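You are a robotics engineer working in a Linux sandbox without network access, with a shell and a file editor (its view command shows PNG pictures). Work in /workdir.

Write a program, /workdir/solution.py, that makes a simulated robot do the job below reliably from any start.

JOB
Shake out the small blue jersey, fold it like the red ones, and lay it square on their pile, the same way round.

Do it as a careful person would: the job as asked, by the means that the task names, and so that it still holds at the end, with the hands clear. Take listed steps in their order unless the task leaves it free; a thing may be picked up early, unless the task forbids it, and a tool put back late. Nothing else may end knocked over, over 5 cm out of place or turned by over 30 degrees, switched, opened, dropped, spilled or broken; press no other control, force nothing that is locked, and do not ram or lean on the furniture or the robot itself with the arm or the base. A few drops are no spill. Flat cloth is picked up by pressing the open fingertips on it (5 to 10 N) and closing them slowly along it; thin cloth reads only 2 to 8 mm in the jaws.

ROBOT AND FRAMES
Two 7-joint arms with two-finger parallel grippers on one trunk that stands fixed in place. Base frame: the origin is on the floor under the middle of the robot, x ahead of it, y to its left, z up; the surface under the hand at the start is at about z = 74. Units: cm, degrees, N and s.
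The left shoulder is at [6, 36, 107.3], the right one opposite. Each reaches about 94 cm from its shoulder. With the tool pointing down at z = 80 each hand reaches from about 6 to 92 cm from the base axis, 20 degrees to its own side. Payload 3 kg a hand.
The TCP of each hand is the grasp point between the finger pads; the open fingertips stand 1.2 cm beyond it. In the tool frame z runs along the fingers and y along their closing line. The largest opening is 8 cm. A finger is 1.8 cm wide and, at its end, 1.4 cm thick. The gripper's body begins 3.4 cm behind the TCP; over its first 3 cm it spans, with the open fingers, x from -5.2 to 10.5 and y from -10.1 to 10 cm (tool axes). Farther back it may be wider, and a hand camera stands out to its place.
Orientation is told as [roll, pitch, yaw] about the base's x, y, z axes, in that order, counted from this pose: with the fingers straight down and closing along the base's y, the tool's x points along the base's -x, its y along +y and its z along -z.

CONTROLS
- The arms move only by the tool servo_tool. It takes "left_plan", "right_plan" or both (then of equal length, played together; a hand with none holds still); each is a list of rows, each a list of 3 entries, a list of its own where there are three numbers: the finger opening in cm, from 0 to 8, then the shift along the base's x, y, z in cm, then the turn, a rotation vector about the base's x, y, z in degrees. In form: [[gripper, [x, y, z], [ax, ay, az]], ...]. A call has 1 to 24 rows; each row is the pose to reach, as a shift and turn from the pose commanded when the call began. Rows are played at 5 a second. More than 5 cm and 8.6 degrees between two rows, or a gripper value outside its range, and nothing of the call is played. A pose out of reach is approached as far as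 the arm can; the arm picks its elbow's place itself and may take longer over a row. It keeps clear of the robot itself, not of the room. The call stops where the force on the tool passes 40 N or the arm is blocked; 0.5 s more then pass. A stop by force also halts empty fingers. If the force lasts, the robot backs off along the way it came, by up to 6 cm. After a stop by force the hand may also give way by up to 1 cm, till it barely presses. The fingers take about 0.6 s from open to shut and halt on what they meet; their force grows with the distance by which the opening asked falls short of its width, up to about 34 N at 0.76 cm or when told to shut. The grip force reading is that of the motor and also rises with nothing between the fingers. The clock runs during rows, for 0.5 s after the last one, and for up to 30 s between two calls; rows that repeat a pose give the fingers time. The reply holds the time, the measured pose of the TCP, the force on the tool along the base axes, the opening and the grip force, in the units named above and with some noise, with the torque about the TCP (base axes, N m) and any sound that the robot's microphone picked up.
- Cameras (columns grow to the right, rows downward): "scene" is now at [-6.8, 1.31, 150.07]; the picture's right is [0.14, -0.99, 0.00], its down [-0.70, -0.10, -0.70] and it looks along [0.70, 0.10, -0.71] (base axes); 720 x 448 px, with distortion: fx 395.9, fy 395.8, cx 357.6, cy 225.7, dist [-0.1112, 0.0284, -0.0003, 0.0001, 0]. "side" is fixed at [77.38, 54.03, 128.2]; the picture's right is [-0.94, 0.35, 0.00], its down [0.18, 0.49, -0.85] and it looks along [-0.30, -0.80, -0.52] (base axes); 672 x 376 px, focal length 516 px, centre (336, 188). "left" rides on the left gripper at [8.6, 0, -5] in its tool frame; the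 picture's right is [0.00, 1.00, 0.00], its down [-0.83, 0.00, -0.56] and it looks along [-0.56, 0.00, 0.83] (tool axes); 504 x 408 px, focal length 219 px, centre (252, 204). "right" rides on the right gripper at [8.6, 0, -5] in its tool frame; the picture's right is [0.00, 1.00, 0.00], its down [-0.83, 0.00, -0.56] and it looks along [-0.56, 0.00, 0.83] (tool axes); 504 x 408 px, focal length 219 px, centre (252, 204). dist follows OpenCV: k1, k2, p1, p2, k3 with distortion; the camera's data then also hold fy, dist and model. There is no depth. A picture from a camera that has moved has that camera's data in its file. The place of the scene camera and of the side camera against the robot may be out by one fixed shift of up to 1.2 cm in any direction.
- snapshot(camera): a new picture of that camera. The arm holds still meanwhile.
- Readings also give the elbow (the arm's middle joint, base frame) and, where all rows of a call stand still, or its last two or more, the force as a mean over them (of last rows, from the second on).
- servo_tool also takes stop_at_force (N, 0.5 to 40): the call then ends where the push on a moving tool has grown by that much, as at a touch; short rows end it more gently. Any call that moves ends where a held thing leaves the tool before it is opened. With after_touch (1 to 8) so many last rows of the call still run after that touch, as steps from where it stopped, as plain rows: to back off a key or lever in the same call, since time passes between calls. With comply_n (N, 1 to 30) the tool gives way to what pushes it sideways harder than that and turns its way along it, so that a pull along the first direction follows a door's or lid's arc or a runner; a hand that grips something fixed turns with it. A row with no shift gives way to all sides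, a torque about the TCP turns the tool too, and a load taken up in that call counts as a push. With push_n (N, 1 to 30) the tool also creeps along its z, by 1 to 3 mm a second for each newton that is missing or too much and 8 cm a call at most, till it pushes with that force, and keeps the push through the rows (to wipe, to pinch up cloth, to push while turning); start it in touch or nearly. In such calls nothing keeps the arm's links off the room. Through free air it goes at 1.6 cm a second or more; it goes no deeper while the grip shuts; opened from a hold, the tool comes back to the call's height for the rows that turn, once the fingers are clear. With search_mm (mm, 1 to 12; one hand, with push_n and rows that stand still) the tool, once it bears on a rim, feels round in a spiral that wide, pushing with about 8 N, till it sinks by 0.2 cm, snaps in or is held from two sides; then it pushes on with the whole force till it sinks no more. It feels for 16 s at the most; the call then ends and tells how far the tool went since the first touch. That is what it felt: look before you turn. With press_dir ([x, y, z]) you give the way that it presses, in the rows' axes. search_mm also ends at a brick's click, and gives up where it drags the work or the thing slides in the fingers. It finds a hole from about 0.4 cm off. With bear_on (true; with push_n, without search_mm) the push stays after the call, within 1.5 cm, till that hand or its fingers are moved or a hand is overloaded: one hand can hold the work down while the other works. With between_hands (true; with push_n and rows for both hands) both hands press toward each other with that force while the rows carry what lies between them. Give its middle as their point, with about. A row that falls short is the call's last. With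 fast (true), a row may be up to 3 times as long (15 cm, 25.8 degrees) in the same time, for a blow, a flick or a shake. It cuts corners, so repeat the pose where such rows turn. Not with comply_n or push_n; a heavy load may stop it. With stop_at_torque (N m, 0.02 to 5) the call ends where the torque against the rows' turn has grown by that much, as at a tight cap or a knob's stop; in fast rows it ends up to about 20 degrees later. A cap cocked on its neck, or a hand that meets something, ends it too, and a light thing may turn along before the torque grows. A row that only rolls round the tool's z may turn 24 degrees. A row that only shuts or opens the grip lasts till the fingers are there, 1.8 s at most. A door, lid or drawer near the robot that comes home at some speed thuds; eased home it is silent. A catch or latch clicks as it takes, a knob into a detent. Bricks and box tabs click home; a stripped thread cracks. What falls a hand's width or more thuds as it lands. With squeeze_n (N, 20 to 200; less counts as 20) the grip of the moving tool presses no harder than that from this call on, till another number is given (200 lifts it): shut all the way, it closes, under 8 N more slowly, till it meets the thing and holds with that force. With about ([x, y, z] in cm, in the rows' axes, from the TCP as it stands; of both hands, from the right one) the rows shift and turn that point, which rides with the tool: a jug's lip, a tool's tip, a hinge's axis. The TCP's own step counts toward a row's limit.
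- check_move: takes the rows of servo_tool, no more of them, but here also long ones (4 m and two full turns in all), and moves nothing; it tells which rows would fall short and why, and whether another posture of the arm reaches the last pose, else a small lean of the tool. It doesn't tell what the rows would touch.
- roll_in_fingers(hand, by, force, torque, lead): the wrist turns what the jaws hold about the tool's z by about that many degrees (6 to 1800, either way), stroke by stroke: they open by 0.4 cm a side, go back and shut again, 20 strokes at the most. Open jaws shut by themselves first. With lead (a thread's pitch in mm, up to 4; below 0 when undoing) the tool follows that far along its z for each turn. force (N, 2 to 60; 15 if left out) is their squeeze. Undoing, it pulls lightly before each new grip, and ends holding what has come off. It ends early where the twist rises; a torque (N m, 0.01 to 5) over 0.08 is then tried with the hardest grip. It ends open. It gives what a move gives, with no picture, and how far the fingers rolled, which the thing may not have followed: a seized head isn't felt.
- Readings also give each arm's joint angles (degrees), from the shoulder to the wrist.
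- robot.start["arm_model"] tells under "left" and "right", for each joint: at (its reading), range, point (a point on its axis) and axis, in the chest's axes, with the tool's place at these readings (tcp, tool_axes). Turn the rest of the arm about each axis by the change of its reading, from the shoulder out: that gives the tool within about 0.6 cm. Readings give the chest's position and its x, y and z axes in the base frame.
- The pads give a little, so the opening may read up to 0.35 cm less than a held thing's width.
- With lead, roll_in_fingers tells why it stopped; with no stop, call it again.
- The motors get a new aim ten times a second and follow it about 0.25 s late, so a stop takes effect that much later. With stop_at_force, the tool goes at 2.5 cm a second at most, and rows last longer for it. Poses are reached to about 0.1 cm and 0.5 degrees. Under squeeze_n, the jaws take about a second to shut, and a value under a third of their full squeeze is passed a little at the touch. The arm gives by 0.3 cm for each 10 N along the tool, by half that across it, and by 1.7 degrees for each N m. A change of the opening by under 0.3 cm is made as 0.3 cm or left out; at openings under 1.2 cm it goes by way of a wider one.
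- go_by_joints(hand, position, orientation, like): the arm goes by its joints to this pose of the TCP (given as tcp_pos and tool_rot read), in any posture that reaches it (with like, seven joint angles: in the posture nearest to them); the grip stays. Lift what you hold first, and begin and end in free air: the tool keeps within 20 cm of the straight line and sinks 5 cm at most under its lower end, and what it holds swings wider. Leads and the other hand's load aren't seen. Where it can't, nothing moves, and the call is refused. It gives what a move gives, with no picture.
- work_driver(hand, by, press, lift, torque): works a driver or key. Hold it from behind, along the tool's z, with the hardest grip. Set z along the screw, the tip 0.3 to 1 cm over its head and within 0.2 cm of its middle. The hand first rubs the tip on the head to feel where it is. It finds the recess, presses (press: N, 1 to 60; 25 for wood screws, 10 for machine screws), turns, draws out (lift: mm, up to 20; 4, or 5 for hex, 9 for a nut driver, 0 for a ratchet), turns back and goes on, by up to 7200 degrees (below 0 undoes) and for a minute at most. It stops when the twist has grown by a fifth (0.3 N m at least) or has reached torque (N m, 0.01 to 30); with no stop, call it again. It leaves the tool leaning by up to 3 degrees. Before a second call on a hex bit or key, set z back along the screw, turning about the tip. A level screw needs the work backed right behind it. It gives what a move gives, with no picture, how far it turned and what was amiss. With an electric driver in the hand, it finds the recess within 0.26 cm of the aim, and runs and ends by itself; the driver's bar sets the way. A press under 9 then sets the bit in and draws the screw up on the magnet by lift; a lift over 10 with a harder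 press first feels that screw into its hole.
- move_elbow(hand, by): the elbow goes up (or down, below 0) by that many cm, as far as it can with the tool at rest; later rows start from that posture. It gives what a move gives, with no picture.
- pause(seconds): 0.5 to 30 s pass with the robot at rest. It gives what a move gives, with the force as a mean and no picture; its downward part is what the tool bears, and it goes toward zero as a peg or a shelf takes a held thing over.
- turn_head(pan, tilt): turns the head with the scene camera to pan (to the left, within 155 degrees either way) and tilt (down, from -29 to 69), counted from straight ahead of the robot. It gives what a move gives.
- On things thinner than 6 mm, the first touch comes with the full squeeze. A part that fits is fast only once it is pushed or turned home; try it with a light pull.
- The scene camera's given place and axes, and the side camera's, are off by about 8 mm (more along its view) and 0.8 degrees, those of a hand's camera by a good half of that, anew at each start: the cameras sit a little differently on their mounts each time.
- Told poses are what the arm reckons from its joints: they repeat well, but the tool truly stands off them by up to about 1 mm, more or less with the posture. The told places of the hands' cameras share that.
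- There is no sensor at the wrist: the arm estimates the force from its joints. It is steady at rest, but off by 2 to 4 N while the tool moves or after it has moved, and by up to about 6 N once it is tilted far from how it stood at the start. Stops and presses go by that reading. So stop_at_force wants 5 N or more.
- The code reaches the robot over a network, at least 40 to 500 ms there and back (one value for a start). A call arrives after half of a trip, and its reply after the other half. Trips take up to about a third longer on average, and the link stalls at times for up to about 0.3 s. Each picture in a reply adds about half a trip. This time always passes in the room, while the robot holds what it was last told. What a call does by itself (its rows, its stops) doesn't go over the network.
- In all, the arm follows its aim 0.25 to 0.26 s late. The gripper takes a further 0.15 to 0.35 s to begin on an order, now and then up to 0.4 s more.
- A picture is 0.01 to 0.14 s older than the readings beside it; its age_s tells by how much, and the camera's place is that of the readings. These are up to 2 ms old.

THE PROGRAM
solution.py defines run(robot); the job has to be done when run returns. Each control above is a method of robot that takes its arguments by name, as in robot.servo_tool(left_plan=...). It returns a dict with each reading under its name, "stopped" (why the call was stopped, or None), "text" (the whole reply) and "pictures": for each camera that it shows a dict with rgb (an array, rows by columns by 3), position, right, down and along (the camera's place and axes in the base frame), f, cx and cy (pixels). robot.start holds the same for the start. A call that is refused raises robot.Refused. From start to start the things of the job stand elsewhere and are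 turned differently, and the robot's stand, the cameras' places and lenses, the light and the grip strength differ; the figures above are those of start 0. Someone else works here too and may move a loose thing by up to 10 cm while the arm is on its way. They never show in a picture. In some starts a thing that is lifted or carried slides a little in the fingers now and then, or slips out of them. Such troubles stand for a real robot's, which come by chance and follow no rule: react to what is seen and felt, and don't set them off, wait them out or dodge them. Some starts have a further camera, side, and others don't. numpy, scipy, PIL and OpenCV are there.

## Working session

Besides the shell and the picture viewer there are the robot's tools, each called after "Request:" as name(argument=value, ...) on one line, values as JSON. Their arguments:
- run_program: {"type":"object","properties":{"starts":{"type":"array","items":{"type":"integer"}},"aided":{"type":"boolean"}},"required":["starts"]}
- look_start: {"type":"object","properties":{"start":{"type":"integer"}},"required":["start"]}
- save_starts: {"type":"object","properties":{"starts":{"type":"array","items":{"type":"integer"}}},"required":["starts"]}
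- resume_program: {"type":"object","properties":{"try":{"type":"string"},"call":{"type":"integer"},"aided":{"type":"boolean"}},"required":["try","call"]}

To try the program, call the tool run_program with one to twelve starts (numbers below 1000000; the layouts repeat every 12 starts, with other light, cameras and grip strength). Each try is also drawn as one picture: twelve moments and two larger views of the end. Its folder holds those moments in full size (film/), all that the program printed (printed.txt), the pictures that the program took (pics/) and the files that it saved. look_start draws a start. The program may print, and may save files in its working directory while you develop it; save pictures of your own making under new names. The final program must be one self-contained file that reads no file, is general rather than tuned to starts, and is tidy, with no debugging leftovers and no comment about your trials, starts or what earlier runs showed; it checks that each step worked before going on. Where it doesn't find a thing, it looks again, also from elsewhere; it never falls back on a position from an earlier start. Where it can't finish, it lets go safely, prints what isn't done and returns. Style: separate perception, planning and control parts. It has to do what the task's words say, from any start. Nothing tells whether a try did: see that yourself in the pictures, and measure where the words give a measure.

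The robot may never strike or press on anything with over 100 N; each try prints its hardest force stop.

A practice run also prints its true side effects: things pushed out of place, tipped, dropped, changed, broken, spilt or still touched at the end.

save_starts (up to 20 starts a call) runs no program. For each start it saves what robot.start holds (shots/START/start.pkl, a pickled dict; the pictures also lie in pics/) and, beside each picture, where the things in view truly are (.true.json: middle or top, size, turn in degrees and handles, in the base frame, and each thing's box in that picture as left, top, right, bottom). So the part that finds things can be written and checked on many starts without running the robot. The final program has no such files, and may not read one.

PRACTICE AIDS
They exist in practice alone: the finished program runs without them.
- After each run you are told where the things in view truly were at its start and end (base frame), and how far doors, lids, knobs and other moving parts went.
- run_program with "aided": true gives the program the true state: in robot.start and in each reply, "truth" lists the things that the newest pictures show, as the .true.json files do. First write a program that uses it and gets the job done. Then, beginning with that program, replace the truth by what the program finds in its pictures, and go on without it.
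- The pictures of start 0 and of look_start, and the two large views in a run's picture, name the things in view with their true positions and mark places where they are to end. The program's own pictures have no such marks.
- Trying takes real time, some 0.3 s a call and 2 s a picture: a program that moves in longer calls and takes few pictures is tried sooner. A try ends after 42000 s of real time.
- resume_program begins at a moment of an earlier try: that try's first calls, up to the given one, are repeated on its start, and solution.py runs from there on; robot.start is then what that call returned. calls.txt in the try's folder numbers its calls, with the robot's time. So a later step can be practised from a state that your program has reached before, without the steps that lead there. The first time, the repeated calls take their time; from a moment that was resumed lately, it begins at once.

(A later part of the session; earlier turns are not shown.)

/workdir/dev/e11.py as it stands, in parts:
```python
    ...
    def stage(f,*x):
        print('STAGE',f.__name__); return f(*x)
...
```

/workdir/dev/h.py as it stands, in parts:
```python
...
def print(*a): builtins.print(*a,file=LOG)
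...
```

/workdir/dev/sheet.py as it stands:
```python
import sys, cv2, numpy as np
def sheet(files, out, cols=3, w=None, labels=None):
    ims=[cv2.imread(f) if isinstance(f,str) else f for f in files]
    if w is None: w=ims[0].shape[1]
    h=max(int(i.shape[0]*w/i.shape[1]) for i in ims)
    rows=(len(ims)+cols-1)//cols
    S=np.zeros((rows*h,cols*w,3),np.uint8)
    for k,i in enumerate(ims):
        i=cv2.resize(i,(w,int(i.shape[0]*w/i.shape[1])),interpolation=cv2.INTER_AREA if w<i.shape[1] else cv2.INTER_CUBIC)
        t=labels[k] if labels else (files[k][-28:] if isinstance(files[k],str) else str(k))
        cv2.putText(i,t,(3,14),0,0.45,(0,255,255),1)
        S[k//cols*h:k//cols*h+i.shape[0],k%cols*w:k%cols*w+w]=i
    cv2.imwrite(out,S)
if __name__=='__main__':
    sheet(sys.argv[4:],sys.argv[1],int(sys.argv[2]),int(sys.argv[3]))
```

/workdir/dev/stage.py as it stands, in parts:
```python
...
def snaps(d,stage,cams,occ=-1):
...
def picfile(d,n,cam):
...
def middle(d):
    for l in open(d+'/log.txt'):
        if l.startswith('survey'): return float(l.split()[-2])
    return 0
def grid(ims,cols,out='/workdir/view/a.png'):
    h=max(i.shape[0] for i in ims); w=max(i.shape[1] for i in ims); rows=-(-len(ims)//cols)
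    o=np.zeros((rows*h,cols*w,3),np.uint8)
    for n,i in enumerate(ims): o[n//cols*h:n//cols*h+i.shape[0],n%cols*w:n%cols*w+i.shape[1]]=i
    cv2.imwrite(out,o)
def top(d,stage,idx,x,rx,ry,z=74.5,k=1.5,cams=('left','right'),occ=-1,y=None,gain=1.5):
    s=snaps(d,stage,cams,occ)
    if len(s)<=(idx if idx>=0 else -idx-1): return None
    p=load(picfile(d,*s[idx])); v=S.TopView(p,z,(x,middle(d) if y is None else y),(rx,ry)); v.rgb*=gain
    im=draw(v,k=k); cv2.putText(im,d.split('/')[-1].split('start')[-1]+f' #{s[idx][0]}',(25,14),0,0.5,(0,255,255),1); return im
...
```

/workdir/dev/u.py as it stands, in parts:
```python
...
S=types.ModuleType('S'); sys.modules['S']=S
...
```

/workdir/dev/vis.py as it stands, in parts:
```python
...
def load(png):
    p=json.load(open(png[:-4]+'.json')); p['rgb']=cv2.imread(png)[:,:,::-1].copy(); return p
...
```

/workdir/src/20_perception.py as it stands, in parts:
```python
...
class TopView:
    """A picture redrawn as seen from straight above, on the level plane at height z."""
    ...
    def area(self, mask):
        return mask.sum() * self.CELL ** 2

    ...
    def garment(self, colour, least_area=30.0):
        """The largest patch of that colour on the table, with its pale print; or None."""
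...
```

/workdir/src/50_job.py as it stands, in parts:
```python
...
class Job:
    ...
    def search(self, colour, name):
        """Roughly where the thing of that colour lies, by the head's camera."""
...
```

```bash
cd /workdir; cat src/50_job.py
```

```text
# ============================================================================ the job

class Job:
    """The steps of the job, each with its own look and check."""

    ATTEMPTS = 8
    REFOLD_UNTIL = 600.0                       # s; later on, a fold with a flaw is kept and told
    RETRY_UNTIL = 800.0                        # s; later on, no new attempt is begun

    def __init__(self, robot):
        self.robot = robot
        self.arms = Arms(robot)
        self.middle = 0.0                      # the y at which the jersey is worked on
        self.near = None                       # the nearest x at which it is laid down
        self.pile = self.pile_top = self.home = self.collar_side = None
        self.pile_is_away = False
        self.body = self.scene_shift = None
        self.flaws = []

    def do(self):
        """Does the job, beginning anew after a setback; gives what is left amiss."""
        self.survey()
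        face_up = False
        for attempts_left in reversed(range(self.ATTEMPTS)):
            self.flaws = []
            try:
                self.take_cuffs(face_up)
                self.shake_out()
                self.stack(self.fold(self.lay_flat()))
                break
            except (Setback, self.robot.Refused) as trouble:
                print(f"Setback: {trouble}.")
                face_up = isinstance(trouble, FaceUp)
                self.clear_up()
                if not attempts_left or self.arms.reading["time"] > self.RETRY_UNTIL:
                    raise
        self.return_pile(laden=True)
        self.park()
        if self.collar_side @ self.home.axes[0] < 0.7:
            self.flaws.append("the jersey does not lie the same way round as the red ones")
        return self.flaws

    def judge(self, flaw):
        """A flaw is a reason to fold anew, while there is time for that."""
        if flaw:
            require(self.arms.reading["time"] > self.REFOLD_UNTIL, flaw)
            self.flaws.append(flaw)

    def clear_up(self):
        """Frees the hands, and puts the pile back in its place without the jersey."""
        self.arms.let_go()
        self.park()
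        if self.pile_is_away:
            self.put_aside()
            self.see_pile()
            self.return_pile(laden=False)
            self.park()

    # ---- looking

    def park(self):
        self.arms.travel({hand: [park(hand, self.middle)] for hand in HANDS})

    def make_way(self, hand, *ys):
        """Parks the other hand, clear of where this one is and of those y that it is to go to."""
        self.arms.travel({OTHER[hand]: [park(OTHER[hand], self.middle, [self.arms.place(hand)[1], *ys])]})

    def look(self, xy, height, z=TABLE_Z + 0.4, hand=None):
        """A top view from a hand's camera, so high above a place on the table."""
        hand = hand or ("left" if xy[1] > self.middle + 15 else "right")
        paths = {hand: [self.arms.over(hand, xy, TABLE_Z + height)]}
        if self.arms.grip[OTHER[hand]] > 0:
            paths[OTHER[hand]] = [park(OTHER[hand], self.middle)]
        self.arms.travel(paths)
        return TopView(self.arms.snapshot(hand), z, xy)

    def search(self, colour, name):
        """Roughly where the thing of that colour lies, by the head's camera."""
        self.park()
        for pan in (0, -25, 25):
            if pan:
                self.arms.travel({hand: [to(z=self.arms.place(hand)[2] + 6)] for hand in HANDS})
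            picture = self.arms.glance(pan)
            view = TopView(picture, TABLE_Z + 2, (68, 0), (38, 75))
            mask = view.garment(colour, 80)
            if mask is not None:
                return view.xy[mask].mean(axis=0)
        raise Setback(f"the {name} is not to be seen")

    def see(self, colour, name, xy, height, z):
        """The top view and mask of a garment about that place; if it is not there, it is sought."""
        for looks_left in (2, 1, 0):
            xy = self.search(colour, name) if xy is None else xy
            view = self.look(xy, height, z)
            mask = view.garment(colour)
            if mask is None:
                xy = None
            elif np.all(view.seen[ndimage.binary_dilation(mask)]) or not looks_left:
                return view, mask
            else:
                xy, height = view.xy[mask].mean(axis=0), min(height + 12, 48)
        raise Setback(f"the {name} is not to be seen")

    def see_jersey(self, xy, height, z=TABLE_Z + 0.4):
        return self.see(is_blue, "blue jersey", xy, height, z)

    def see_pile(self):
        view, mask = self.see(is_red, "pile", self.pile.centre, 34, self.pile_top - 1.4)
        self.pile = Box.around(view.xy[mask])
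        return view, mask

    def survey(self):
        """Measures the pile and the table, and chooses the place to work at."""
        view, mask = self.see(is_red, "pile", None, 34, TABLE_Z + 4)
        self.pile = Box.around(view.xy[mask])
        aslant = self.look(self.pile.centre + (8, 11), 34)
        self.pile_top = find_height([view.picture, aslant.picture], self.pile.centre)
        self.collar_side = find_collar_side(*self.see_pile())
        self.home = self.pile
        self.middle = max(0.0, self.pile.centre[1] + 43.5)
        edge = find_table_edge(self.look((52, self.middle), 45, TABLE_Z), self.middle)
        self.near = max(38.0, edge + 5)

    # ---- shaking out

    def take_an_end(self, face_up):
        """Pinches a sleeve or whatever end shows; gives the hand that holds it.

        A jersey that lies on its back is turned over by taking its left cuff with the right hand.
        """
        view, mask = self.see_jersey(None, 26)
        sleeve = find_slender_end(view, mask, SIDE["left"] if face_up else 0)
        left_first = sleeve is not None and sleeve.tip[1] > self.middle and not face_up
        for hand, spot in first_holds(sleeve, find_lobes(view, mask), left_first):
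            if self.arms.can_pinch(hand, spot):
                self.make_way(hand, spot.xy[1])
                self.arms.pinch({hand: spot}, TABLE_Z + 2.5)
                return hand
        raise Setback("the jersey lies out of reach")

    def trail(self, hand):
        """Hangs the jersey from that hand, ever lower, until its lowest end trails on the table.

        Gives that end, and whether it is as far from the hand as only one cuff is from the other.
        """
        side, other = SIDE[hand], OTHER[hand]
        y = self.middle + (40 if hand == "left" else -28)
        heights = (54, 40, 27)
        for height in heights:
            self.arms.carry({hand: plan_trail(hand, self.arms.place(hand)[2], y, height)})
            view = self.look((54, y - side * 28), 34, hand=other)
            mask = view.garment(is_blue, 15)
            if mask is not None:
                end = find_end(view.xy[mask], -side * view.xy[mask][:, 1])
                if side * (y - end.tip[1]) > 12:
                    return end, height == heights[0]
            self.arms.travel({other: [park(other, self.middle + (8 if other == "left" else 0))]})
        raise Setback("no end of the jersey trails on the table")

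    def take_cuffs(self, face_up):
        """Takes the lowest end with the free hand, in turn, until both hands hold a cuff."""
        hand = self.take_an_end(face_up)
        for _ in range(4):
            end, cuff_to_cuff = self.trail(hand)
            self.arms.pinch({OTHER[hand]: across_end(OTHER[hand], end, 2.5)})
            if cuff_to_cuff:
                return
            self.arms.move({hand: [to(z=TABLE_Z + 18), to(grip=4.0)]})
            self.make_way(OTHER[hand])
            hand = OTHER[hand]
        raise Setback("the cuffs were not found")

    def shake_out(self):
        stretch, shake, down = plan_shake(self.middle, self.near)
        self.arms.carry(stretch)
        self.arms.carry(shake, step=13, fast=True)
        self.arms.carry(down)
        self.arms.release(HANDS, 4.0)

    def lay_flat(self):
        """Lays the jersey out by its hem corners, on its front; gives its points."""
        view, mask = self.see_jersey((self.near + 16, self.middle), 44)
        corners = find_hem_corners(view.xy[mask])
        hem = corners["left"] - corners["right"]
        require(19 < np.linalg.norm(hem) < 30 and abs(heading(hem) - 90) < 25,
                "the hem does not lie straight")
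        self.arms.pinch(hem_spots(corners))
        self.arms.carry(plan_lay(self.arms.places(), self.middle, self.near + 5))
        self.arms.release(HANDS, 3.0)
        return self.see_flat()

    def see_flat(self):
        view, mask = self.see_jersey((self.near + 25, self.middle), 45)
        if shows_front(view, mask):
            raise FaceUp("the jersey lies on its back")
        points = view.xy[mask]
        body = self.body = Body.find(points)
        edges = [body.edge(points, side, 19, 29) for side in (1, -1)]
        require(body.length > 1.8 * self.pile.size[0] and 12 < min(edges) and max(edges) < 16,
                "the jersey does not lie flat")
        self.scene_shift = np.zeros(2)
        self.scene_shift = points.mean(axis=0) - self.watch(TABLE_Z + 0.4).mean(axis=0)
        return points

    def watch(self, z):
        """The jersey's points as the head's camera sees them, while a hand is at work on it."""
        view = TopView(self.arms.snapshot("scene"), z, self.body.at(16, 0))
        mask = view.garment(is_blue)
        require(mask is not None, "the blue jersey is not to be seen")
        return view.xy[mask] + self.scene_shift

    # ---- folding

    def fold(self, points):
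        """Folds the flat jersey to the size of those on the pile; gives the packet's outline."""
        half_width = self.pile.size[1] / 2 - 0.7
        for hand in ("right", "left"):
            self.tuck(hand, points, half_width)
        points = self.see_back()
        for hand in ("left", "right"):
            self.fold_sleeve(hand, self.body.find_cuff(points, SIDE[hand]), half_width)
            points = self.see_back()
            if self.tuck(hand, points, half_width):      # the sleeve may have drawn the side open
                points = self.see_back()
        self.fold_in_half(points)
        view, mask = self.see_packet(self.body.at(0.75 * self.body.length, 0))
        self.judge(find_fold_flaw(view, mask, self.pile, shortest=-3.0))
        return Box.around(view.xy[mask])

    def see_back(self):
        view, mask = self.see_jersey(self.body.at(17, 0), 42, TABLE_Z + 0.7)
        self.body = self.body.remeasured(view.xy[mask])
        require(self.body.length > 1.7 * self.pile.size[0], "the jersey has bunched up")
        return view.xy[mask]

    def see_packet(self, xy):
        return self.see_jersey(xy, 34, TABLE_Z + 1.6)

    def tuck(self, hand, points, half_width):
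        """Folds in the lower part of that side, unless it lies folded in; tells whether it did."""
        plan = plan_tuck(hand, self.body, points, P['fold'])
        if plan:
            spot, inward, away = plan
            self.make_way(hand)
            self.arms.pinch({hand: spot}, TABLE_Z + 1.5)
            self.arms.carry({hand: inward}, step=2.5)
            self.arms.move({hand: away})
        return bool(plan)

    def fold_sleeve(self, hand, cuff, half_width):
        """Draws a sleeve over the back till the body's edge is `half_width` from the middle line."""
        plan = SleevePlan(hand, self.body)
        self.make_way(hand)
        self.arms.pinch({hand: across_end(hand, cuff, 2.5)}, TABLE_Z + 1.5)
        self.arms.carry({hand: plan.spread()})
        self.arms.carry({hand: plan.over()}, step=3.5, turn=8.4)
        self.draw_in(hand, plan.across, plan.REACH, (13, 21), half_width + 0.2)
        length = self.draw_in(hand, plan.aslant, plan.LENGTH, (4, 10), half_width + P['ease'])
        self.arms.carry({hand: plan.along(length)}, step=3)
        self.arms.release([hand], 4.0)

    def draw_in(self, hand, path, limits, span, goal):
        """Draws ever farther along `path` till the edge within that span of u has come in to `goal`."""
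        amount, most = limits
        for pulls_left in (3, 2, 1, 0):
            self.arms.carry({hand: path(amount)}, step=2.5)
            excess = self.body.edge(self.watch(TABLE_Z + 1.0), SIDE[hand], *span) - goal
            if excess < 0.3 or amount == most or not pulls_left:
                return amount
            amount = min(most, amount + 1.6 * excess)

    def fold_in_half(self, points):
        """Carries the collar over onto the hem, which turns the front up."""
        tips = self.body.collar_tips(points)
        body = self.body.midway(points)
        spots = collar_spots(body, tips)
        self.arms.pinch(spots, TABLE_Z + 2.0)
        plans = {hand: plan_half_fold(body, spots[hand], held, tips[hand])
                 for hand, held in self.arms.places().items()}
        self.arms.carry({hand: plans[hand][0] for hand in HANDS}, step=3.0)
        self.arms.move({hand: plans[hand][1] for hand in HANDS}, step=2.5)

    # ---- stacking

    def stack(self, packet):
        """Draws the folded jersey onto the pile, which is fetched for that."""
        self.fetch_pile(packet)
        view, mask = self.see_packet(packet.centre)
        packet = Box.around(view.xy[mask])
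        along, across = packet.local(self.pile.centre)
        require(6 < -along - self.pile.size[0] < 18 and abs(across) < 6, "the jersey has been moved")
        self.arms.pinch(fold_spots(packet), TABLE_Z + 4.0)
        self.arms.carry({hand: plan_draw(hand, held, packet, self.pile, self.pile_top)
                         for hand, held in self.arms.places().items()}, step=2.5)
        self.arms.set_down(self.pile_top)
        view, mask = self.see_stack()
        self.flaws = []
        self.judge(find_stack_flaw(view, mask, self.pile, self.pile_top - 1.4)
                   or find_fold_flaw(view, mask, self.pile, shortest=-1.5))

    def see_stack(self):
        return self.see_jersey(self.pile.centre, 38, self.pile_top + 2.0)

    def push_pile(self, way, shift, laden=False, twist=0.0):
        """Pushes the pile once, unless the hand meets something on its way down beside it."""
        near, down, push, away = plan_push("right", self.pile, way, shift, laden,
                                           self.arms.reaches, twist)
        self.arms.travel({"right": near, "left": [park("left", self.middle + 8)]})
        if self.arms.move({"right": down}, step=0.5, stop_at_force=10):
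            self.arms.move({"right": near[:1]})
            return
        self.pile_is_away = True
        self.arms.move({"right": push}, step=3.0)
        self.arms.move({"right": away})
        self.pile = replace(self.pile, centre=self.pile.centre + shift)

    def push_level(self, axis, goal, twist=0.0):
        """Pushes the bare pile along that axis until it is seen to be level with `goal`."""
        for pushes_left in (3, 2, 1, 0):
            shift = ((goal - self.pile.centre) @ axis) * axis
            if np.linalg.norm(shift) < 3.0:
                return
            require(pushes_left, "the pile does not go where it is pushed")
            self.push_pile(unit(shift), shift, twist=twist)
            self.see_pile()

    def fetch_pile(self, packet):
        """Brings the pile round the folded jersey to just before it, where both hands reach."""
        self.see_pile()
        if np.linalg.norm(self.pile.centre - self.home.centre) > 3.5:
            self.home = self.pile              # someone else has moved it
        apart = (packet.size + self.pile.size) / 2
        dock = packet.at(-apart[0] - RUN_UP, 0)
        self.push_level(self.home.axes[1], packet.at(0, -apart[1] - 4))
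        twist = packet.yaw - self.pile.yaw     # allows for the turn that this push gave the pile
        self.push_level(self.home.axes[0], dock)
        self.push_level(self.home.axes[1], dock, twist)

    def return_pile(self, laden):
        """Pushes the pile until it is seen to be back in its place."""
        for pushes_left in (3, 2, 1, 0):
            shift = self.home.centre - self.pile.centre
            if np.linalg.norm(shift) < 3.0:
                self.pile_is_away = False
                return
            require(pushes_left, "the pile does not go back to its place")
            ways = np.vstack([self.home.axes, -self.home.axes])
            way = ways[np.argmax(ways @ shift)]
            self.push_pile(way, shift if shift @ way > 15 else (shift @ way) * way, laden=True)
            if laden:
                view, mask = self.see_stack()
                self.pile = replace(Box.around(view.xy[mask]), size=self.pile.size)
            else:
                self.see_pile()

    def put_aside(self):
        """Lifts the jersey off the pile, or out of its way, and puts it down to the left."""
        view, mask = self.see_jersey(None, 40, TABLE_Z + 3)
        self.make_way("left")
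        self.arms.pinch({"left": rescue_spot(view.xy[mask], self.pile)}, self.pile_top + 4.5)
        self.arms.carry({"left": [to(z=TABLE_Z + 52), to((62, self.middle + 26), yaw=-90),
                                  to(z=TABLE_Z + 10, lean=UPRIGHT)]})
        self.arms.release(["left"], 4.0, 15.0)


def run(robot):
    job = Job(robot)
    try:
        flaws = job.do()
    except (Setback, robot.Refused) as trouble:
        print(f"Not done: the jersey is not folded on the pile in its place, as {trouble}.")
        with suppress(Setback, robot.Refused):
            job.arms.let_go()
        return
    print("Not quite done: " + "; ".join(flaws) + "." if flaws else "Done.")
```

```bash
cd /workdir; cat dev/h.py dev/w.py dev/e14.py dev/mk2.sh; cat dev/stage.py; ls runs keep/021 keep/021/36 | head -80; df -h /workdir | tail -1
```

```text
# ---- development harness
import builtins, time, pickle
LOG=open('log.txt','a',buffering=1)
T0=time.time()
def print(*a): builtins.print(*a,file=LOG)
np.set_printoptions(precision=1,suppress=True,linewidth=200)
class Spy:
    def __init__(s,r): s.r=r; s.start=r.start; s.Refused=r.Refused; s.n=0; s.truth=r.start.get('truth'); s.t=0; s.joints=False
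    def __getattr__(s,name):
        f=getattr(s.r,name)
        def call(**k):
            s.n+=1; l=f(**k)
            if 'truth' in l and l.get('pictures'): s.truth=l['truth']
            if 'time' in l: s.t=l['time']
            if name=='servo_tool':
                hs=[h for h in HANDS if h+'_plan' in k]
                print(f"  #{s.n} t={s.t:.1f} r={time.time()-T0:.0f} n={len(k[hs[0]+'_plan'])}",*[f"{h[0].upper()} {np.array(l[h+'_tcp_pos'])} {np.round(l[h+'_tool_rot'])} F{np.array(l[h+'_contact_force'])} w{l[h+'_gripper_width']} g{l[h+'_gripper_force']}"+(f" J{np.round(l[h+'_joint angles'])} E{np.round(l[h+'_elbow'])}" if s.joints else '') for h in hs],(l['stopped'] or '')[:150])
            elif name=='snapshot':
                print(f"  #{s.n} snap {k['camera']}")
                for th in l.get('truth') or []:
                    if 'jersey' in th['name']: print('      ',th['name'][-11:],{a:b for a,b in th.items() if a not in ('name','box','size')})
            else: print(f"  #{s.n} {name} {k}")
            return l
        return call

# ---- logging wrappers
def _short(x):
    if isinstance(x,np.ndarray) and x.size>6: return f'<{x.shape}>'
    if isinstance(x,(tuple,list)): return [_short(i) for i in x]
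    if isinstance(x,TopView): return '<view>'
    if isinstance(x,(float,np.floating)): return round(float(x),1)
    if callable(x): return x.__name__
    return x
def _prof(s,r): return f"  L {np.array([s.body.edge(r,1,u,u+1) for u in range(3,35,2)])}\n  R {np.array([s.body.edge(r,-1,u,u+1) for u in range(3,35,2)])}"
def _wrap(name,stage=True):
    f=getattr(Job,name)
    def g(s,*a,**k):
        if stage: print('STAGE',name,*[_short(i) for i in a],k or '')
        r=f(s,*a,**k)
        if r is not None: print('  ->',name,_short(r))
        if name=='survey': print('survey',s.pile,s.collar_side,s.pile_top,'-',s.middle,s.near)
        if name=='draw_in': print('  drawn',a[1].__name__,round(r,1))
        if name=='tuck' and r: print('  tucked',a[0])
        if name in('see_flat','see_back'): print('  body',s.body,'\n'+_prof(s,r))
        if name=='watch': print('\n'.join('      w'+l for l in _prof(s,r).split('\n')))
        if name in('see_packet','see_stack'):
            v,m=r; b=Box.around(v.xy[m]); pr=find_print(v,m); p=Box.around(pr) if len(pr)>50 else b
            print(' ',name,b.centre,b.size,round(b.yaw,1),'fill',round(v.area(m)/b.size.prod(),2),'jut',round(b.jut(v.xy[m]),1),'print',round(len(pr)*.04),p.size,b.local(p.centre),round(p.yaw-b.yaw),'over',s.pile.overhang(v.xy[m]) if name=='see_stack' else '')
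        if name=='see_pile': print('  pile',s.pile)
        return r
    setattr(Job,name,g)
for _n in 'survey take_cuffs shake_out lay_flat see_flat see_back tuck fold_sleeve fold_in_half fetch_pile see_stack return_pile put_aside clear_up see_packet'.split(): _wrap(_n)
for _n in 'take_an_end trail see_pile draw_in watch'.split(): _wrap(_n,False)
STARTS={36: [50.84, 20.31], 37: [51.34, 26.8], 38: [51.08, 10.23], 39: [53.56, 19.58], 40: [62.36, 22.48], 41: [52.41, 13.82], 42: [51.1, 29.7], 43: [64.23, 25.65], 44: [57.68, 10.28], 45: [44.79, 27.08], 46: [51.28, 21.3], 47: [63.95, 15.69]}
EA=(2.5,1.8,2.2); EB=(1.3,1.3,1.1); EC=(1.4,2.0,2.0)
V={36:dict(spread=29.5,tuck=6.7,slant=35.,short=1.3,exit=EA,rise=8.),
   37:dict(spread=27.0,tuck=6.7,slant=35.,short=2.0,exit=EB,rise=10.),
   38:dict(spread=29.5,tuck=8.2,slant=35.,short=2.7,exit=EC,rise=8.),
   39:dict(spread=27.0,tuck=8.2,slant=35.,short=2.0,exit=EA,rise=10.),
   40:dict(spread=29.5,tuck=6.7,slant=29.,short=2.7,exit=EB,rise=8.),
   41:dict(spread=27.0,tuck=6.7,slant=29.,short=1.3,exit=EC,rise=10.),
   42:dict(spread=29.5,tuck=8.2,slant=29.,short=2.7,exit=EA,rise=10.),
   43:dict(spread=27.0,tuck=8.2,slant=29.,short=1.3,exit=EB,rise=8.),
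   44:dict(spread=29.5,tuck=6.7,slant=35.,short=2.0,exit=EC,rise=10.,fold=7.6),
   45:dict(spread=27.0,tuck=6.7,slant=29.,short=2.0,exit=EA,rise=8.,fold=7.6),
   46:dict(spread=29.5,tuck=8.2,slant=29.,short=2.0,exit=EB,rise=10.,fold=7.6),
   47:dict(spread=27.0,tuck=8.2,slant=35.,short=2.0,exit=EC,rise=8.,fold=7.6)}
_run=run
def run(robot):
    import traceback
    k=min(STARTS,key=lambda i:np.linalg.norm(np.subtract(STARTS[i],robot.start['left_tcp_pos'][:2]))); robot=Spy(robot); robot.joints=True
    P.update(V[k]); print(k,P)
    cam='side' if 'side' in robot.start['pictures'] else 'scene'
    keep={n:getattr(Job,n) for n in('judge','see_flat','take_an_end','RETRY_UNTIL')}; carry=Arms.carry; st=dict(snap=False)
    def c2(s,paths,**o):
        try: carry(s,paths,**o)
        finally:
            if st['snap']: s.snapshot(cam)
    def judge(s,flaw): print('JUDGE',flaw)
    def see_flat(s):
        st['snap']=False; r=keep['see_flat'](s); st['snap']=True
        return r
    def take_an_end(s,face_up):
        st['snap']=False
        return keep['take_an_end'](s,face_up)
    Arms.carry=c2; Job.judge=judge; Job.see_flat=see_flat; Job.take_an_end=take_an_end; Job.RETRY_UNTIL=150
    try: _run(robot)
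    except Exception: print(traceback.format_exc())
    finally:
        Arms.carry=carry
        for n,f in keep.items(): setattr(Job,n,f)
#!/bin/bash
# builds solution.py from src/ plus the harness and an experiment
cd /workdir; cat src/[0-9]*.py dev/h.py "$@" > solution.py; python3 -m py_compile solution.py
# usage: stage.py RUN STAGE IDX CAMS x y rx ry [z] [starts]  -> view/a.png: IDX-th snapshot (of CAMS) within the last STAGE of each start
exec(open('/workdir/dev/u.py').read())
import re
def snaps(d,stage,cams,occ=-1):
    blocks=[];cur=None
    for l in open(d+'/log.txt'):
        if l.startswith('STAGE'):
            cur=[] if l.split()[1]==stage else None
            if cur is not None: blocks.append(cur)
        m=re.match(r'  #(\d+) snap (\w+)',l)
        if m and cur is not None and m[2] in cams: cur.append((int(m[1]),m[2]))
    return blocks[occ] if blocks else []
def picfile(d,n,cam):
    k=0
    for l in open(d+'/log.txt'):
        m=re.match(r'  #(\d+) snap (\w+)',l)
        if m:
            k+=1
            if int(m[1])==n: break
    fs=[f for f in sorted(glob.glob(d+'/[0-9]*.png')+glob.glob(d+'/pics/[0-9]*.png')) if '/000_' not in f]
    assert fs[k-1].endswith(cam+'.png'),(d,n,fs[k-1]); return fs[k-1]
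def middle(d):
    for l in open(d+'/log.txt'):
        if l.startswith('survey'): return float(l.split()[-2])
    return 0
def grid(ims,cols,out='/workdir/view/a.png'):
    h=max(i.shape[0] for i in ims); w=max(i.shape[1] for i in ims); rows=-(-len(ims)//cols)
    o=np.zeros((rows*h,cols*w,3),np.uint8)
    for n,i in enumerate(ims): o[n//cols*h:n//cols*h+i.shape[0],n%cols*w:n%cols*w+i.shape[1]]=i
    cv2.imwrite(out,o)
def top(d,stage,idx,x,rx,ry,z=74.5,k=1.5,cams=('left','right'),occ=-1,y=None,gain=1.5):
    s=snaps(d,stage,cams,occ)
    if len(s)<=(idx if idx>=0 else -idx-1): return None
    p=load(picfile(d,*s[idx])); v=S.TopView(p,z,(x,middle(d) if y is None else y),(rx,ry)); v.rgb*=gain
    im=draw(v,k=k); cv2.putText(im,d.split('/')[-1].split('start')[-1]+f' #{s[idx][0]}',(25,14),0,0.5,(0,255,255),1); return im
def raw(d,stage,idx,cams=('side','scene'),crop=None,k=1,occ=-1):
    s=snaps(d,stage,cams,occ)
    if len(s)<=(idx if idx>=0 else -idx-1): return None
    im=cv2.imread(picfile(d,*s[idx]))
    if crop: im=im[crop[0]:crop[1],crop[2]:crop[3]]
    im=cv2.resize(np.clip(im*1.3,0,255).astype(np.uint8),None,fx=k,fy=k,interpolation=cv2.INTER_CUBIC); cv2.putText(im,d.split('/')[-1].split('start')[-1]+f' #{s[idx][0]}',(5,14),0,0.5,(0,255,255),1); return im
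def some(x): return [i for i in x if i is not None]
keep/021:
36
37
38
39
40
41
42
43
44
45
46
47

keep/021/36:
calls.txt
film
film.png
log.txt
pics
printed.txt
solution.py

runs:
002_start0
003_start0
004_start0
005_start0
005_start1
006_start0
006_start1
006_start2
006_start3
006_start4
006_start6
006_start7
006_start9
007_start4
008_start4
009_start0
009_start1
009_start10
009_start11
009_start2
009_start3
009_start4
009_start5
009_start6
009_start7
009_start8
009_start9
010_start0
010_start1
010_start2
010_start4
010_start5
010_start6
011_start0
011_start1
011_start10
011_start11
011_start2
011_start3
011_start4
011_start5
011_start6
011_start7
011_start8
011_start9
012_start0
012_start1
012_start10
012_start11
012_start2
012_start3
012_start4
012_start5
012_start6
012_start7
012_start8
/dev/vda        252G  4.8G   77G   6% /
```

```bash
cd /workdir; cat dev/mock.py; ls shots; cat dev/e13.py
```

```text
"""kinematic dry run: cloth is a polygon chosen by the calling method.  FAULT=faceup|stack|fold|slip in env"""
import sys,pickle,inspect,os,numpy as np,cv2
from scipy.spatial.transform import Rotation as R
os.makedirs('/tmp/mock',exist_ok=True); os.chdir('/tmp/mock')
if os.path.exists('log.txt'): os.remove('log.txt')
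import types; M=types.ModuleType('M'); sys.modules['M']=M
exec(compile(open('/workdir/solution.py').read(),'solution.py','exec'),M.__dict__)
FAULT=os.environ.get('FAULT','')
PILE={0:(67.5,-40.6),1:(62.5,-35.6),2:(67.5,-50.6),3:(67.5,-40.6),4:(72.5,-40.6),5:(72.5,-50.6),6:(67.5,-35.6),7:(67.5,-40.6),8:(67.5,-50.6),9:(62.5,-35.6),10:(67.5,-40.6),11:(72.5,-50.6)}
def rect(c,a,b): return [(c[0]-a,c[1]-b),(c[0]+a,c[1]-b),(c[0]+a,c[1]+b),(c[0]-a,c[1]+b)]
class Robot:
    class Refused(Exception): pass
    def __init__(s,k):
        s.start=pickle.load(open(f'/workdir/shots/{k}/start.pkl','rb')); s.st=dict(s.start); s.t=0; s.k=k; s.on=False; s.seen=set(); s.state='heap'
        s.scene=pickle.load(open('/workdir/shots/0/start.pkl','rb'))['pictures']['scene']; s.pile=np.array(PILE[k%12])
    def reply(s,stopped=None):
        s.t+=0.85; r=dict(s.st); r.update(time=s.t,stopped=stopped,pictures={}); return r
    def job(s):
        names=[];j=None;f=sys._getframe()
        while f:
            names.append(f.f_code.co_name)
            if isinstance(f.f_locals.get('self'),M.Job): j=f.f_locals['self']
            f=f.f_back
        return names,j
    def once(s,name):
        if name in FAULT and name not in s.seen: s.seen.add(name); return True
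    def servo_tool(s,fast=False,stop_at_force=None,**k):
        stop=None; names,j=s.job()
        for n_,st in (('shake_out','shaken'),('lay_flat','flat'),('fold_sleeve','strip'),('fold_in_half','packet'),('set_down','on'),('put_aside','aside'),('trail','heap')):
            if n_ in names and ('carry' in names or n_=='set_down') and not (n_=='lay_flat' and 'see_flat' in names): s.state=st
        if s.state=='strip' and 'fold_sleeve' in names and 'carry' in names and 'left_plan' in k: s.state='half'
        for h in ('left','right'):
            pl=k.get(h+'_plan')
            if not pl: continue
            assert len(pl)<=24
            p0=np.array(s.st[h+'_tcp_pos']); r0=R.from_euler('xyz',s.st[h+'_tool_rot'],degrees=True); a=np.zeros(3); b=R.identity(); n=0
            for g,d,t in pl:
                n+=1; assert 0<=g<=8
                t=R.from_rotvec(t,degrees=True)
                assert np.linalg.norm(d-a)<=(15 if fast else 5),('step',d,a); assert np.degrees((t*b.inv()).magnitude())<=(25.8 if fast else 8.6),('turn',np.degrees((t*b.inv()).magnitude()))
                a=np.array(d); b=t
                if stop_at_force and ('touch_down' in names and (p0+a)[2]<75.6 or 'set_down' in names and (p0+a)[2]<81.5): stop='touch'; break
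                assert (p0+a)[2]>74.8,('low',p0+a)
            s.st[h+'_tcp_pos']=list(p0+a); s.st[h+'_tool_rot']=list((b*r0).as_euler('xyz',degrees=True)); s.st[h+'_gripper_width']=max(g,.5)
            if 'fold_sleeve' in names and 'carry' in names and s.once('slip'): s.st[h+'_gripper_width']=0.0
        s.t+=n*.2; return s.reply(stop)
    def turn_head(s,**k): s.t+=1; return s.reply()
    def pause(s,seconds): s.t+=seconds; return s.reply()
    def snapshot(s,camera):
        names,j=s.job(); s.t+=.5
        if camera in('scene','side'): pic=dict(s.scene); pic.pop('dist',0)
        else:
            r=R.from_euler('xyz',s.st[camera+'_tool_rot'],degrees=True).as_matrix()@np.diag([-1,1,-1])
            pic=dict(position=np.array(s.st[camera+'_tcp_pos'])+r@[8.6,0,-5],right=r@[0,1,0],down=r@[-.83,0,-.56],along=r@[-.56,0,.83],f=219,cx=252,cy=204,rgb=np.zeros((408,504,3)))
        im=np.zeros(pic['rgb'].shape,np.uint8); im[:]=(90,90,90)
        def poly(p,z,c):
            p=np.array(p,float); p=np.concatenate([np.linspace(p[i],p[(i+1)%len(p)],20) for i in range(len(p))])
            u,v,ok=M.project(pic,np.c_[p,np.full(len(p),z)]); ok.any() and cv2.fillPoly(im,[(np.c_[u,v][ok]*16).astype(np.int32)],c,cv2.LINE_AA,4)
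        m=j.middle if j else 0; P0=np.array(PILE[s.k%12]); poly(rect(P0+(-2,41),35,60),74,(140,103,62))
        pile=j.pile.centre if j and j.pile is not None and j.home is not None else P0
        poly(rect(pile,8.8,8.8),77.6,(150,40,35)); poly(rect(pile-(1.6,0),3,4),78.6,(200,190,180))
        has=lambda *n:any(x in names for x in n); B=(50,70,110); W=(200,190,180); x=(j.near+8.5 if j and j.near else 46); xp=x+26.5
        sym=lambda pts:[(x+u,m+v) for u,v in pts]+[(x+u,m-v) for u,v in pts[::-1]]
        if has('trail'):
            h=[h for h in('left','right') if s.st[h+'_gripper_width']<1][0]; y=s.st[h+'_tcp_pos'][1]; poly(rect((52,y-np.sign(y-m)*12),2.5,10),74.4,B)
        elif s.state=='heap': poly([(62,-8),(78,-6),(72,12),(60,6),(61,2),(59.5,0),(61.5,-2)],74.4,B)
        elif s.state=='aside': poly(np.array([(62,-8),(78,-6),(72,12),(60,6),(61,2),(59.5,0),(61.5,-2)])+(-5,m+26),74.4,B)
        elif s.state=='shaken': poly(rect((49,m),11,12.5),74.4,B)
        elif s.state=='flat':
            poly(sym([(0,4.5),(4.5,14),(-8,20),(-6,24.5),(13,17),(15,14),(35.5,12.5)]),74.4,B)
            if has('see_flat') and not has('watch') and s.once('faceup'): poly(rect((x+10,m),4,7),74.4,W)
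        elif s.state=='half': poly([(x+u,m+v) for u,v in [(0,4.5),(2,8.5),(28,8.5 if s.k%2 else 12),(35.5,9),(35.5,-9),(28,-8.5),(15,-13),(13,-17),(-6,-24.5),(-8,-20),(4.5,-14),(0,-4.5)]],74.4,B)
        elif s.state=='strip': poly(sym([(0,4.5),(2,8.5),(28,8.5),(35.5,9)]),74.4,B)
        elif s.state=='on':
            c=pile+((3,0) if has('see_stack') and s.once('stack') else 0); poly(rect(c,9,9),80.6,B); [poly(rect(c+(d,0),.7,7.5),80.6,W) for d in(-4,0,4)]
        else: poly(rect((xp,m),9,11.5 if has('fold') and s.once('fold') else 9),75.6,B); [poly(rect((xp+d,m),.7,7.5),75.6,W) for d in(-4,0,4)]
        pic['rgb']=im; return dict(pictures={camera:pic})
P0_=dict(getattr(M,'P',{}))
for k in map(int,sys.argv[1:]):
    if P0_: M.P.clear(); M.P.update(P0_)
    r=Robot(k); M.run(r); print(k,'t',round(r.t))
0
1
10
11
12
13
14
15
16
17
18
19
2
20
21
22
23
24
25
26
27
28
29
3
30
31
32
33
34
35
36
37
38
39
4
40
41
42
43
44
45
46
47
5
6
7
8
9
STARTS={24:[59.1,17.52],25:[62.01,25.61],26:[48.53,17.09],27:[49.74,21.03],28:[61.43,18.75],29:[51.17,8.7],30:[54.73,26.71],31:[63.76,28.03],32:[57.41,9.47],33:[61.44,28.67],34:[54.88,22.56],35:[67.79,13.58]}
A_=dict(pull_u=21.0,slack=1.0); B_=dict(pull_u=24.0,slack=0.3); C_=dict(pull_u=27.0,slack=0.0)
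V={24:dict(B_,lay=0.6,fault='stack'),25:dict(B_,lay=1.8,rise=10.0),26:dict(B_,lay=3.0),27:dict(B_,lay=1.8,fault='face'),
   28:dict(A_,lay=0.6),29:dict(A_,lay=1.8,rise=10.0),30:dict(A_,lay=3.0),31:dict(A_,lay=3.0,rise=10.0),
   32:dict(C_,lay=0.6,rise=10.0),33:dict(C_,lay=1.8),34:dict(C_,lay=3.0),35:dict(B_,lay=0.6,fault='fold')}
class Enough(BaseException): pass
_run=run
def run(robot):
    import traceback
    k=min(STARTS,key=lambda i:np.linalg.norm(np.subtract(STARTS[i],robot.start['left_tcp_pos'][:2]))); robot=Spy(robot); robot.joints=True
    P.update(fault=None); P.update(V[k]); print(k,P)
    cam='side' if 'side' in robot.start['pictures'] else 'scene'
    keep={n:getattr(Job,n) for n in('judge','see_flat','take_an_end','RETRY_UNTIL')}; carry=Arms.carry; st=dict(snap=False,fault=P['fault'],end=False,stack=False)
    def c2(s,paths,**o):
        try: carry(s,paths,**o)
        finally:
            if st['snap']: s.snapshot(cam)
    def judge(s,flaw):
        print('JUDGE',flaw)
        if st['fault']==('stack' if s.pile_is_away else 'fold'):
            st.update(fault=None,end=True,snap=True); raise Setback('injected')
    def see_flat(s):
        st['snap']=False; r=keep['see_flat'](s); st['snap']=True
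        if st['end']: raise Enough()
        return r
    def take_an_end(s,face_up):
        st['snap']=False
        if st['fault']!='face': return keep['take_an_end'](s,face_up)
        st['fault']=None
        view,mask=s.see_jersey(None,26); s.make_way('left'); s.arms.pinch({'left':across_end('left',find_lobes(view,mask)[0],1.3)},TABLE_Z+2.5); return 'left'
    Arms.carry=c2; Job.judge=judge; Job.see_flat=see_flat; Job.take_an_end=take_an_end; Job.RETRY_UNTIL=400 if P['fault'] in('stack','fold') else 210
    try: _run(robot)
    except Enough: print('enough')
    except Exception: print(traceback.format_exc())
    finally:
        Arms.carry=carry
        for n,f in keep.items(): setattr(Job,n,f)
```

```bash
cd /workdir; cat dev/u.py; cat > /tmp/a.py <<'E'
exec(open('/workdir/dev/stage.py').read())
ims=[]
for k in range(36,48):
    d=f'/workdir/keep/021/{k}'
    im=top(d,'see_flat',0,60,32,36,k=1.1)
    if im is not None: ims.append(im)
    t=open(d+'/log.txt').read()
    i=t.rfind('STAGE see_flat'); m=re.search(r"'lies_open': ([\d.]+)",t[i:]) if i>0 else None
    s=snaps(d,'see_flat',('left','right'))
    if s:
        v=S.TopView(load(picfile(d,*s[0])),74.4,(62,middle(d))); mk=v.garment(S.is_blue)
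        print(k,m and m[1],round(v.area(mk)),round(v.area(mk)/float(m[1])))
grid(ims,4)
E
python3 /tmp/a.py
```

```text
import sys,os,glob,json,importlib.util,types
import numpy as np, cv2
sys.path.insert(0,'/workdir/dev')
from vis import load
from sheet import sheet
S=types.ModuleType('S'); sys.modules['S']=S
exec(compile(''.join(open(f).read() for f in sorted(glob.glob('/workdir/src/[0-9]*.py'))),'S','exec'),S.__dict__)
np.set_printoptions(precision=1,suppress=True,linewidth=200)
def draw(v,mask=None,pts=(),lines=(),k=2,grid=5):
    im=np.clip(v.rgb*1.35,0,255).astype(np.uint8)[::-1,::-1,::-1]; im=cv2.resize(im,None,fx=k,fy=k,interpolation=cv2.INTER_CUBIC)
    x1,y1=v.xy[-1,-1]
    px=lambda p:(int(round(((y1-p[1])/v.CELL+.5)*k)),int(round(((x1-p[0])/v.CELL+.5)*k)))
    if mask is not None:
        m=cv2.resize(mask[::-1,::-1].astype(np.uint8),None,fx=k,fy=k,interpolation=cv2.INTER_NEAREST)
        cv2.drawContours(im,cv2.findContours(m,cv2.RETR_LIST,cv2.CHAIN_APPROX_NONE)[0],-1,(0,255,0),1)
    x0,y0=v.xy[0,0]
    if grid:
        for gx in range(int(np.ceil(x0/grid))*grid,int(x1)+1,grid):
            for gy in range(int(np.ceil(y0/grid))*grid,int(y1)+1,grid): cv2.circle(im,px((gx,gy)),1,(255,255,255),-1)
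            if gx%10==0: cv2.putText(im,str(gx),(0,px((gx,0))[1]+4),0,0.4,(255,255,255),1)
        for gy in range(int(np.ceil(y0/10))*10,int(y1)+1,10): cv2.putText(im,str(gy),(px((0,gy))[0]-8,im.shape[0]-3),0,0.4,(255,255,255),1)
    for i,p in enumerate(pts): cv2.circle(im,px(p),4,[(0,0,255),(0,255,255),(255,0,255),(255,255,0)][i%4],1+(i==0))
    for a,b in lines: cv2.line(im,px(a),px(b),(0,255,255),1)
    return im
def boxlines(b):
    c=[b.at(sx*b.size[0]/2,sy*b.size[1]/2) for sx,sy in((1,1),(1,-1),(-1,-1),(-1,1))]; return [(c[i],c[(i+1)%4]) for i in range(4)]
36 0.79 1141 1444
37 0.75 1042 1390
38 0.73 997 1366
39 0.77 1066 1385
40 0.78 1094 1402
41 0.8 1136 1420
42 0.8 1139 1424
43 0.77 1097 1425
44 0.75 1082 1443
46 0.7 965 1378
47 0.78 1092 1400
```

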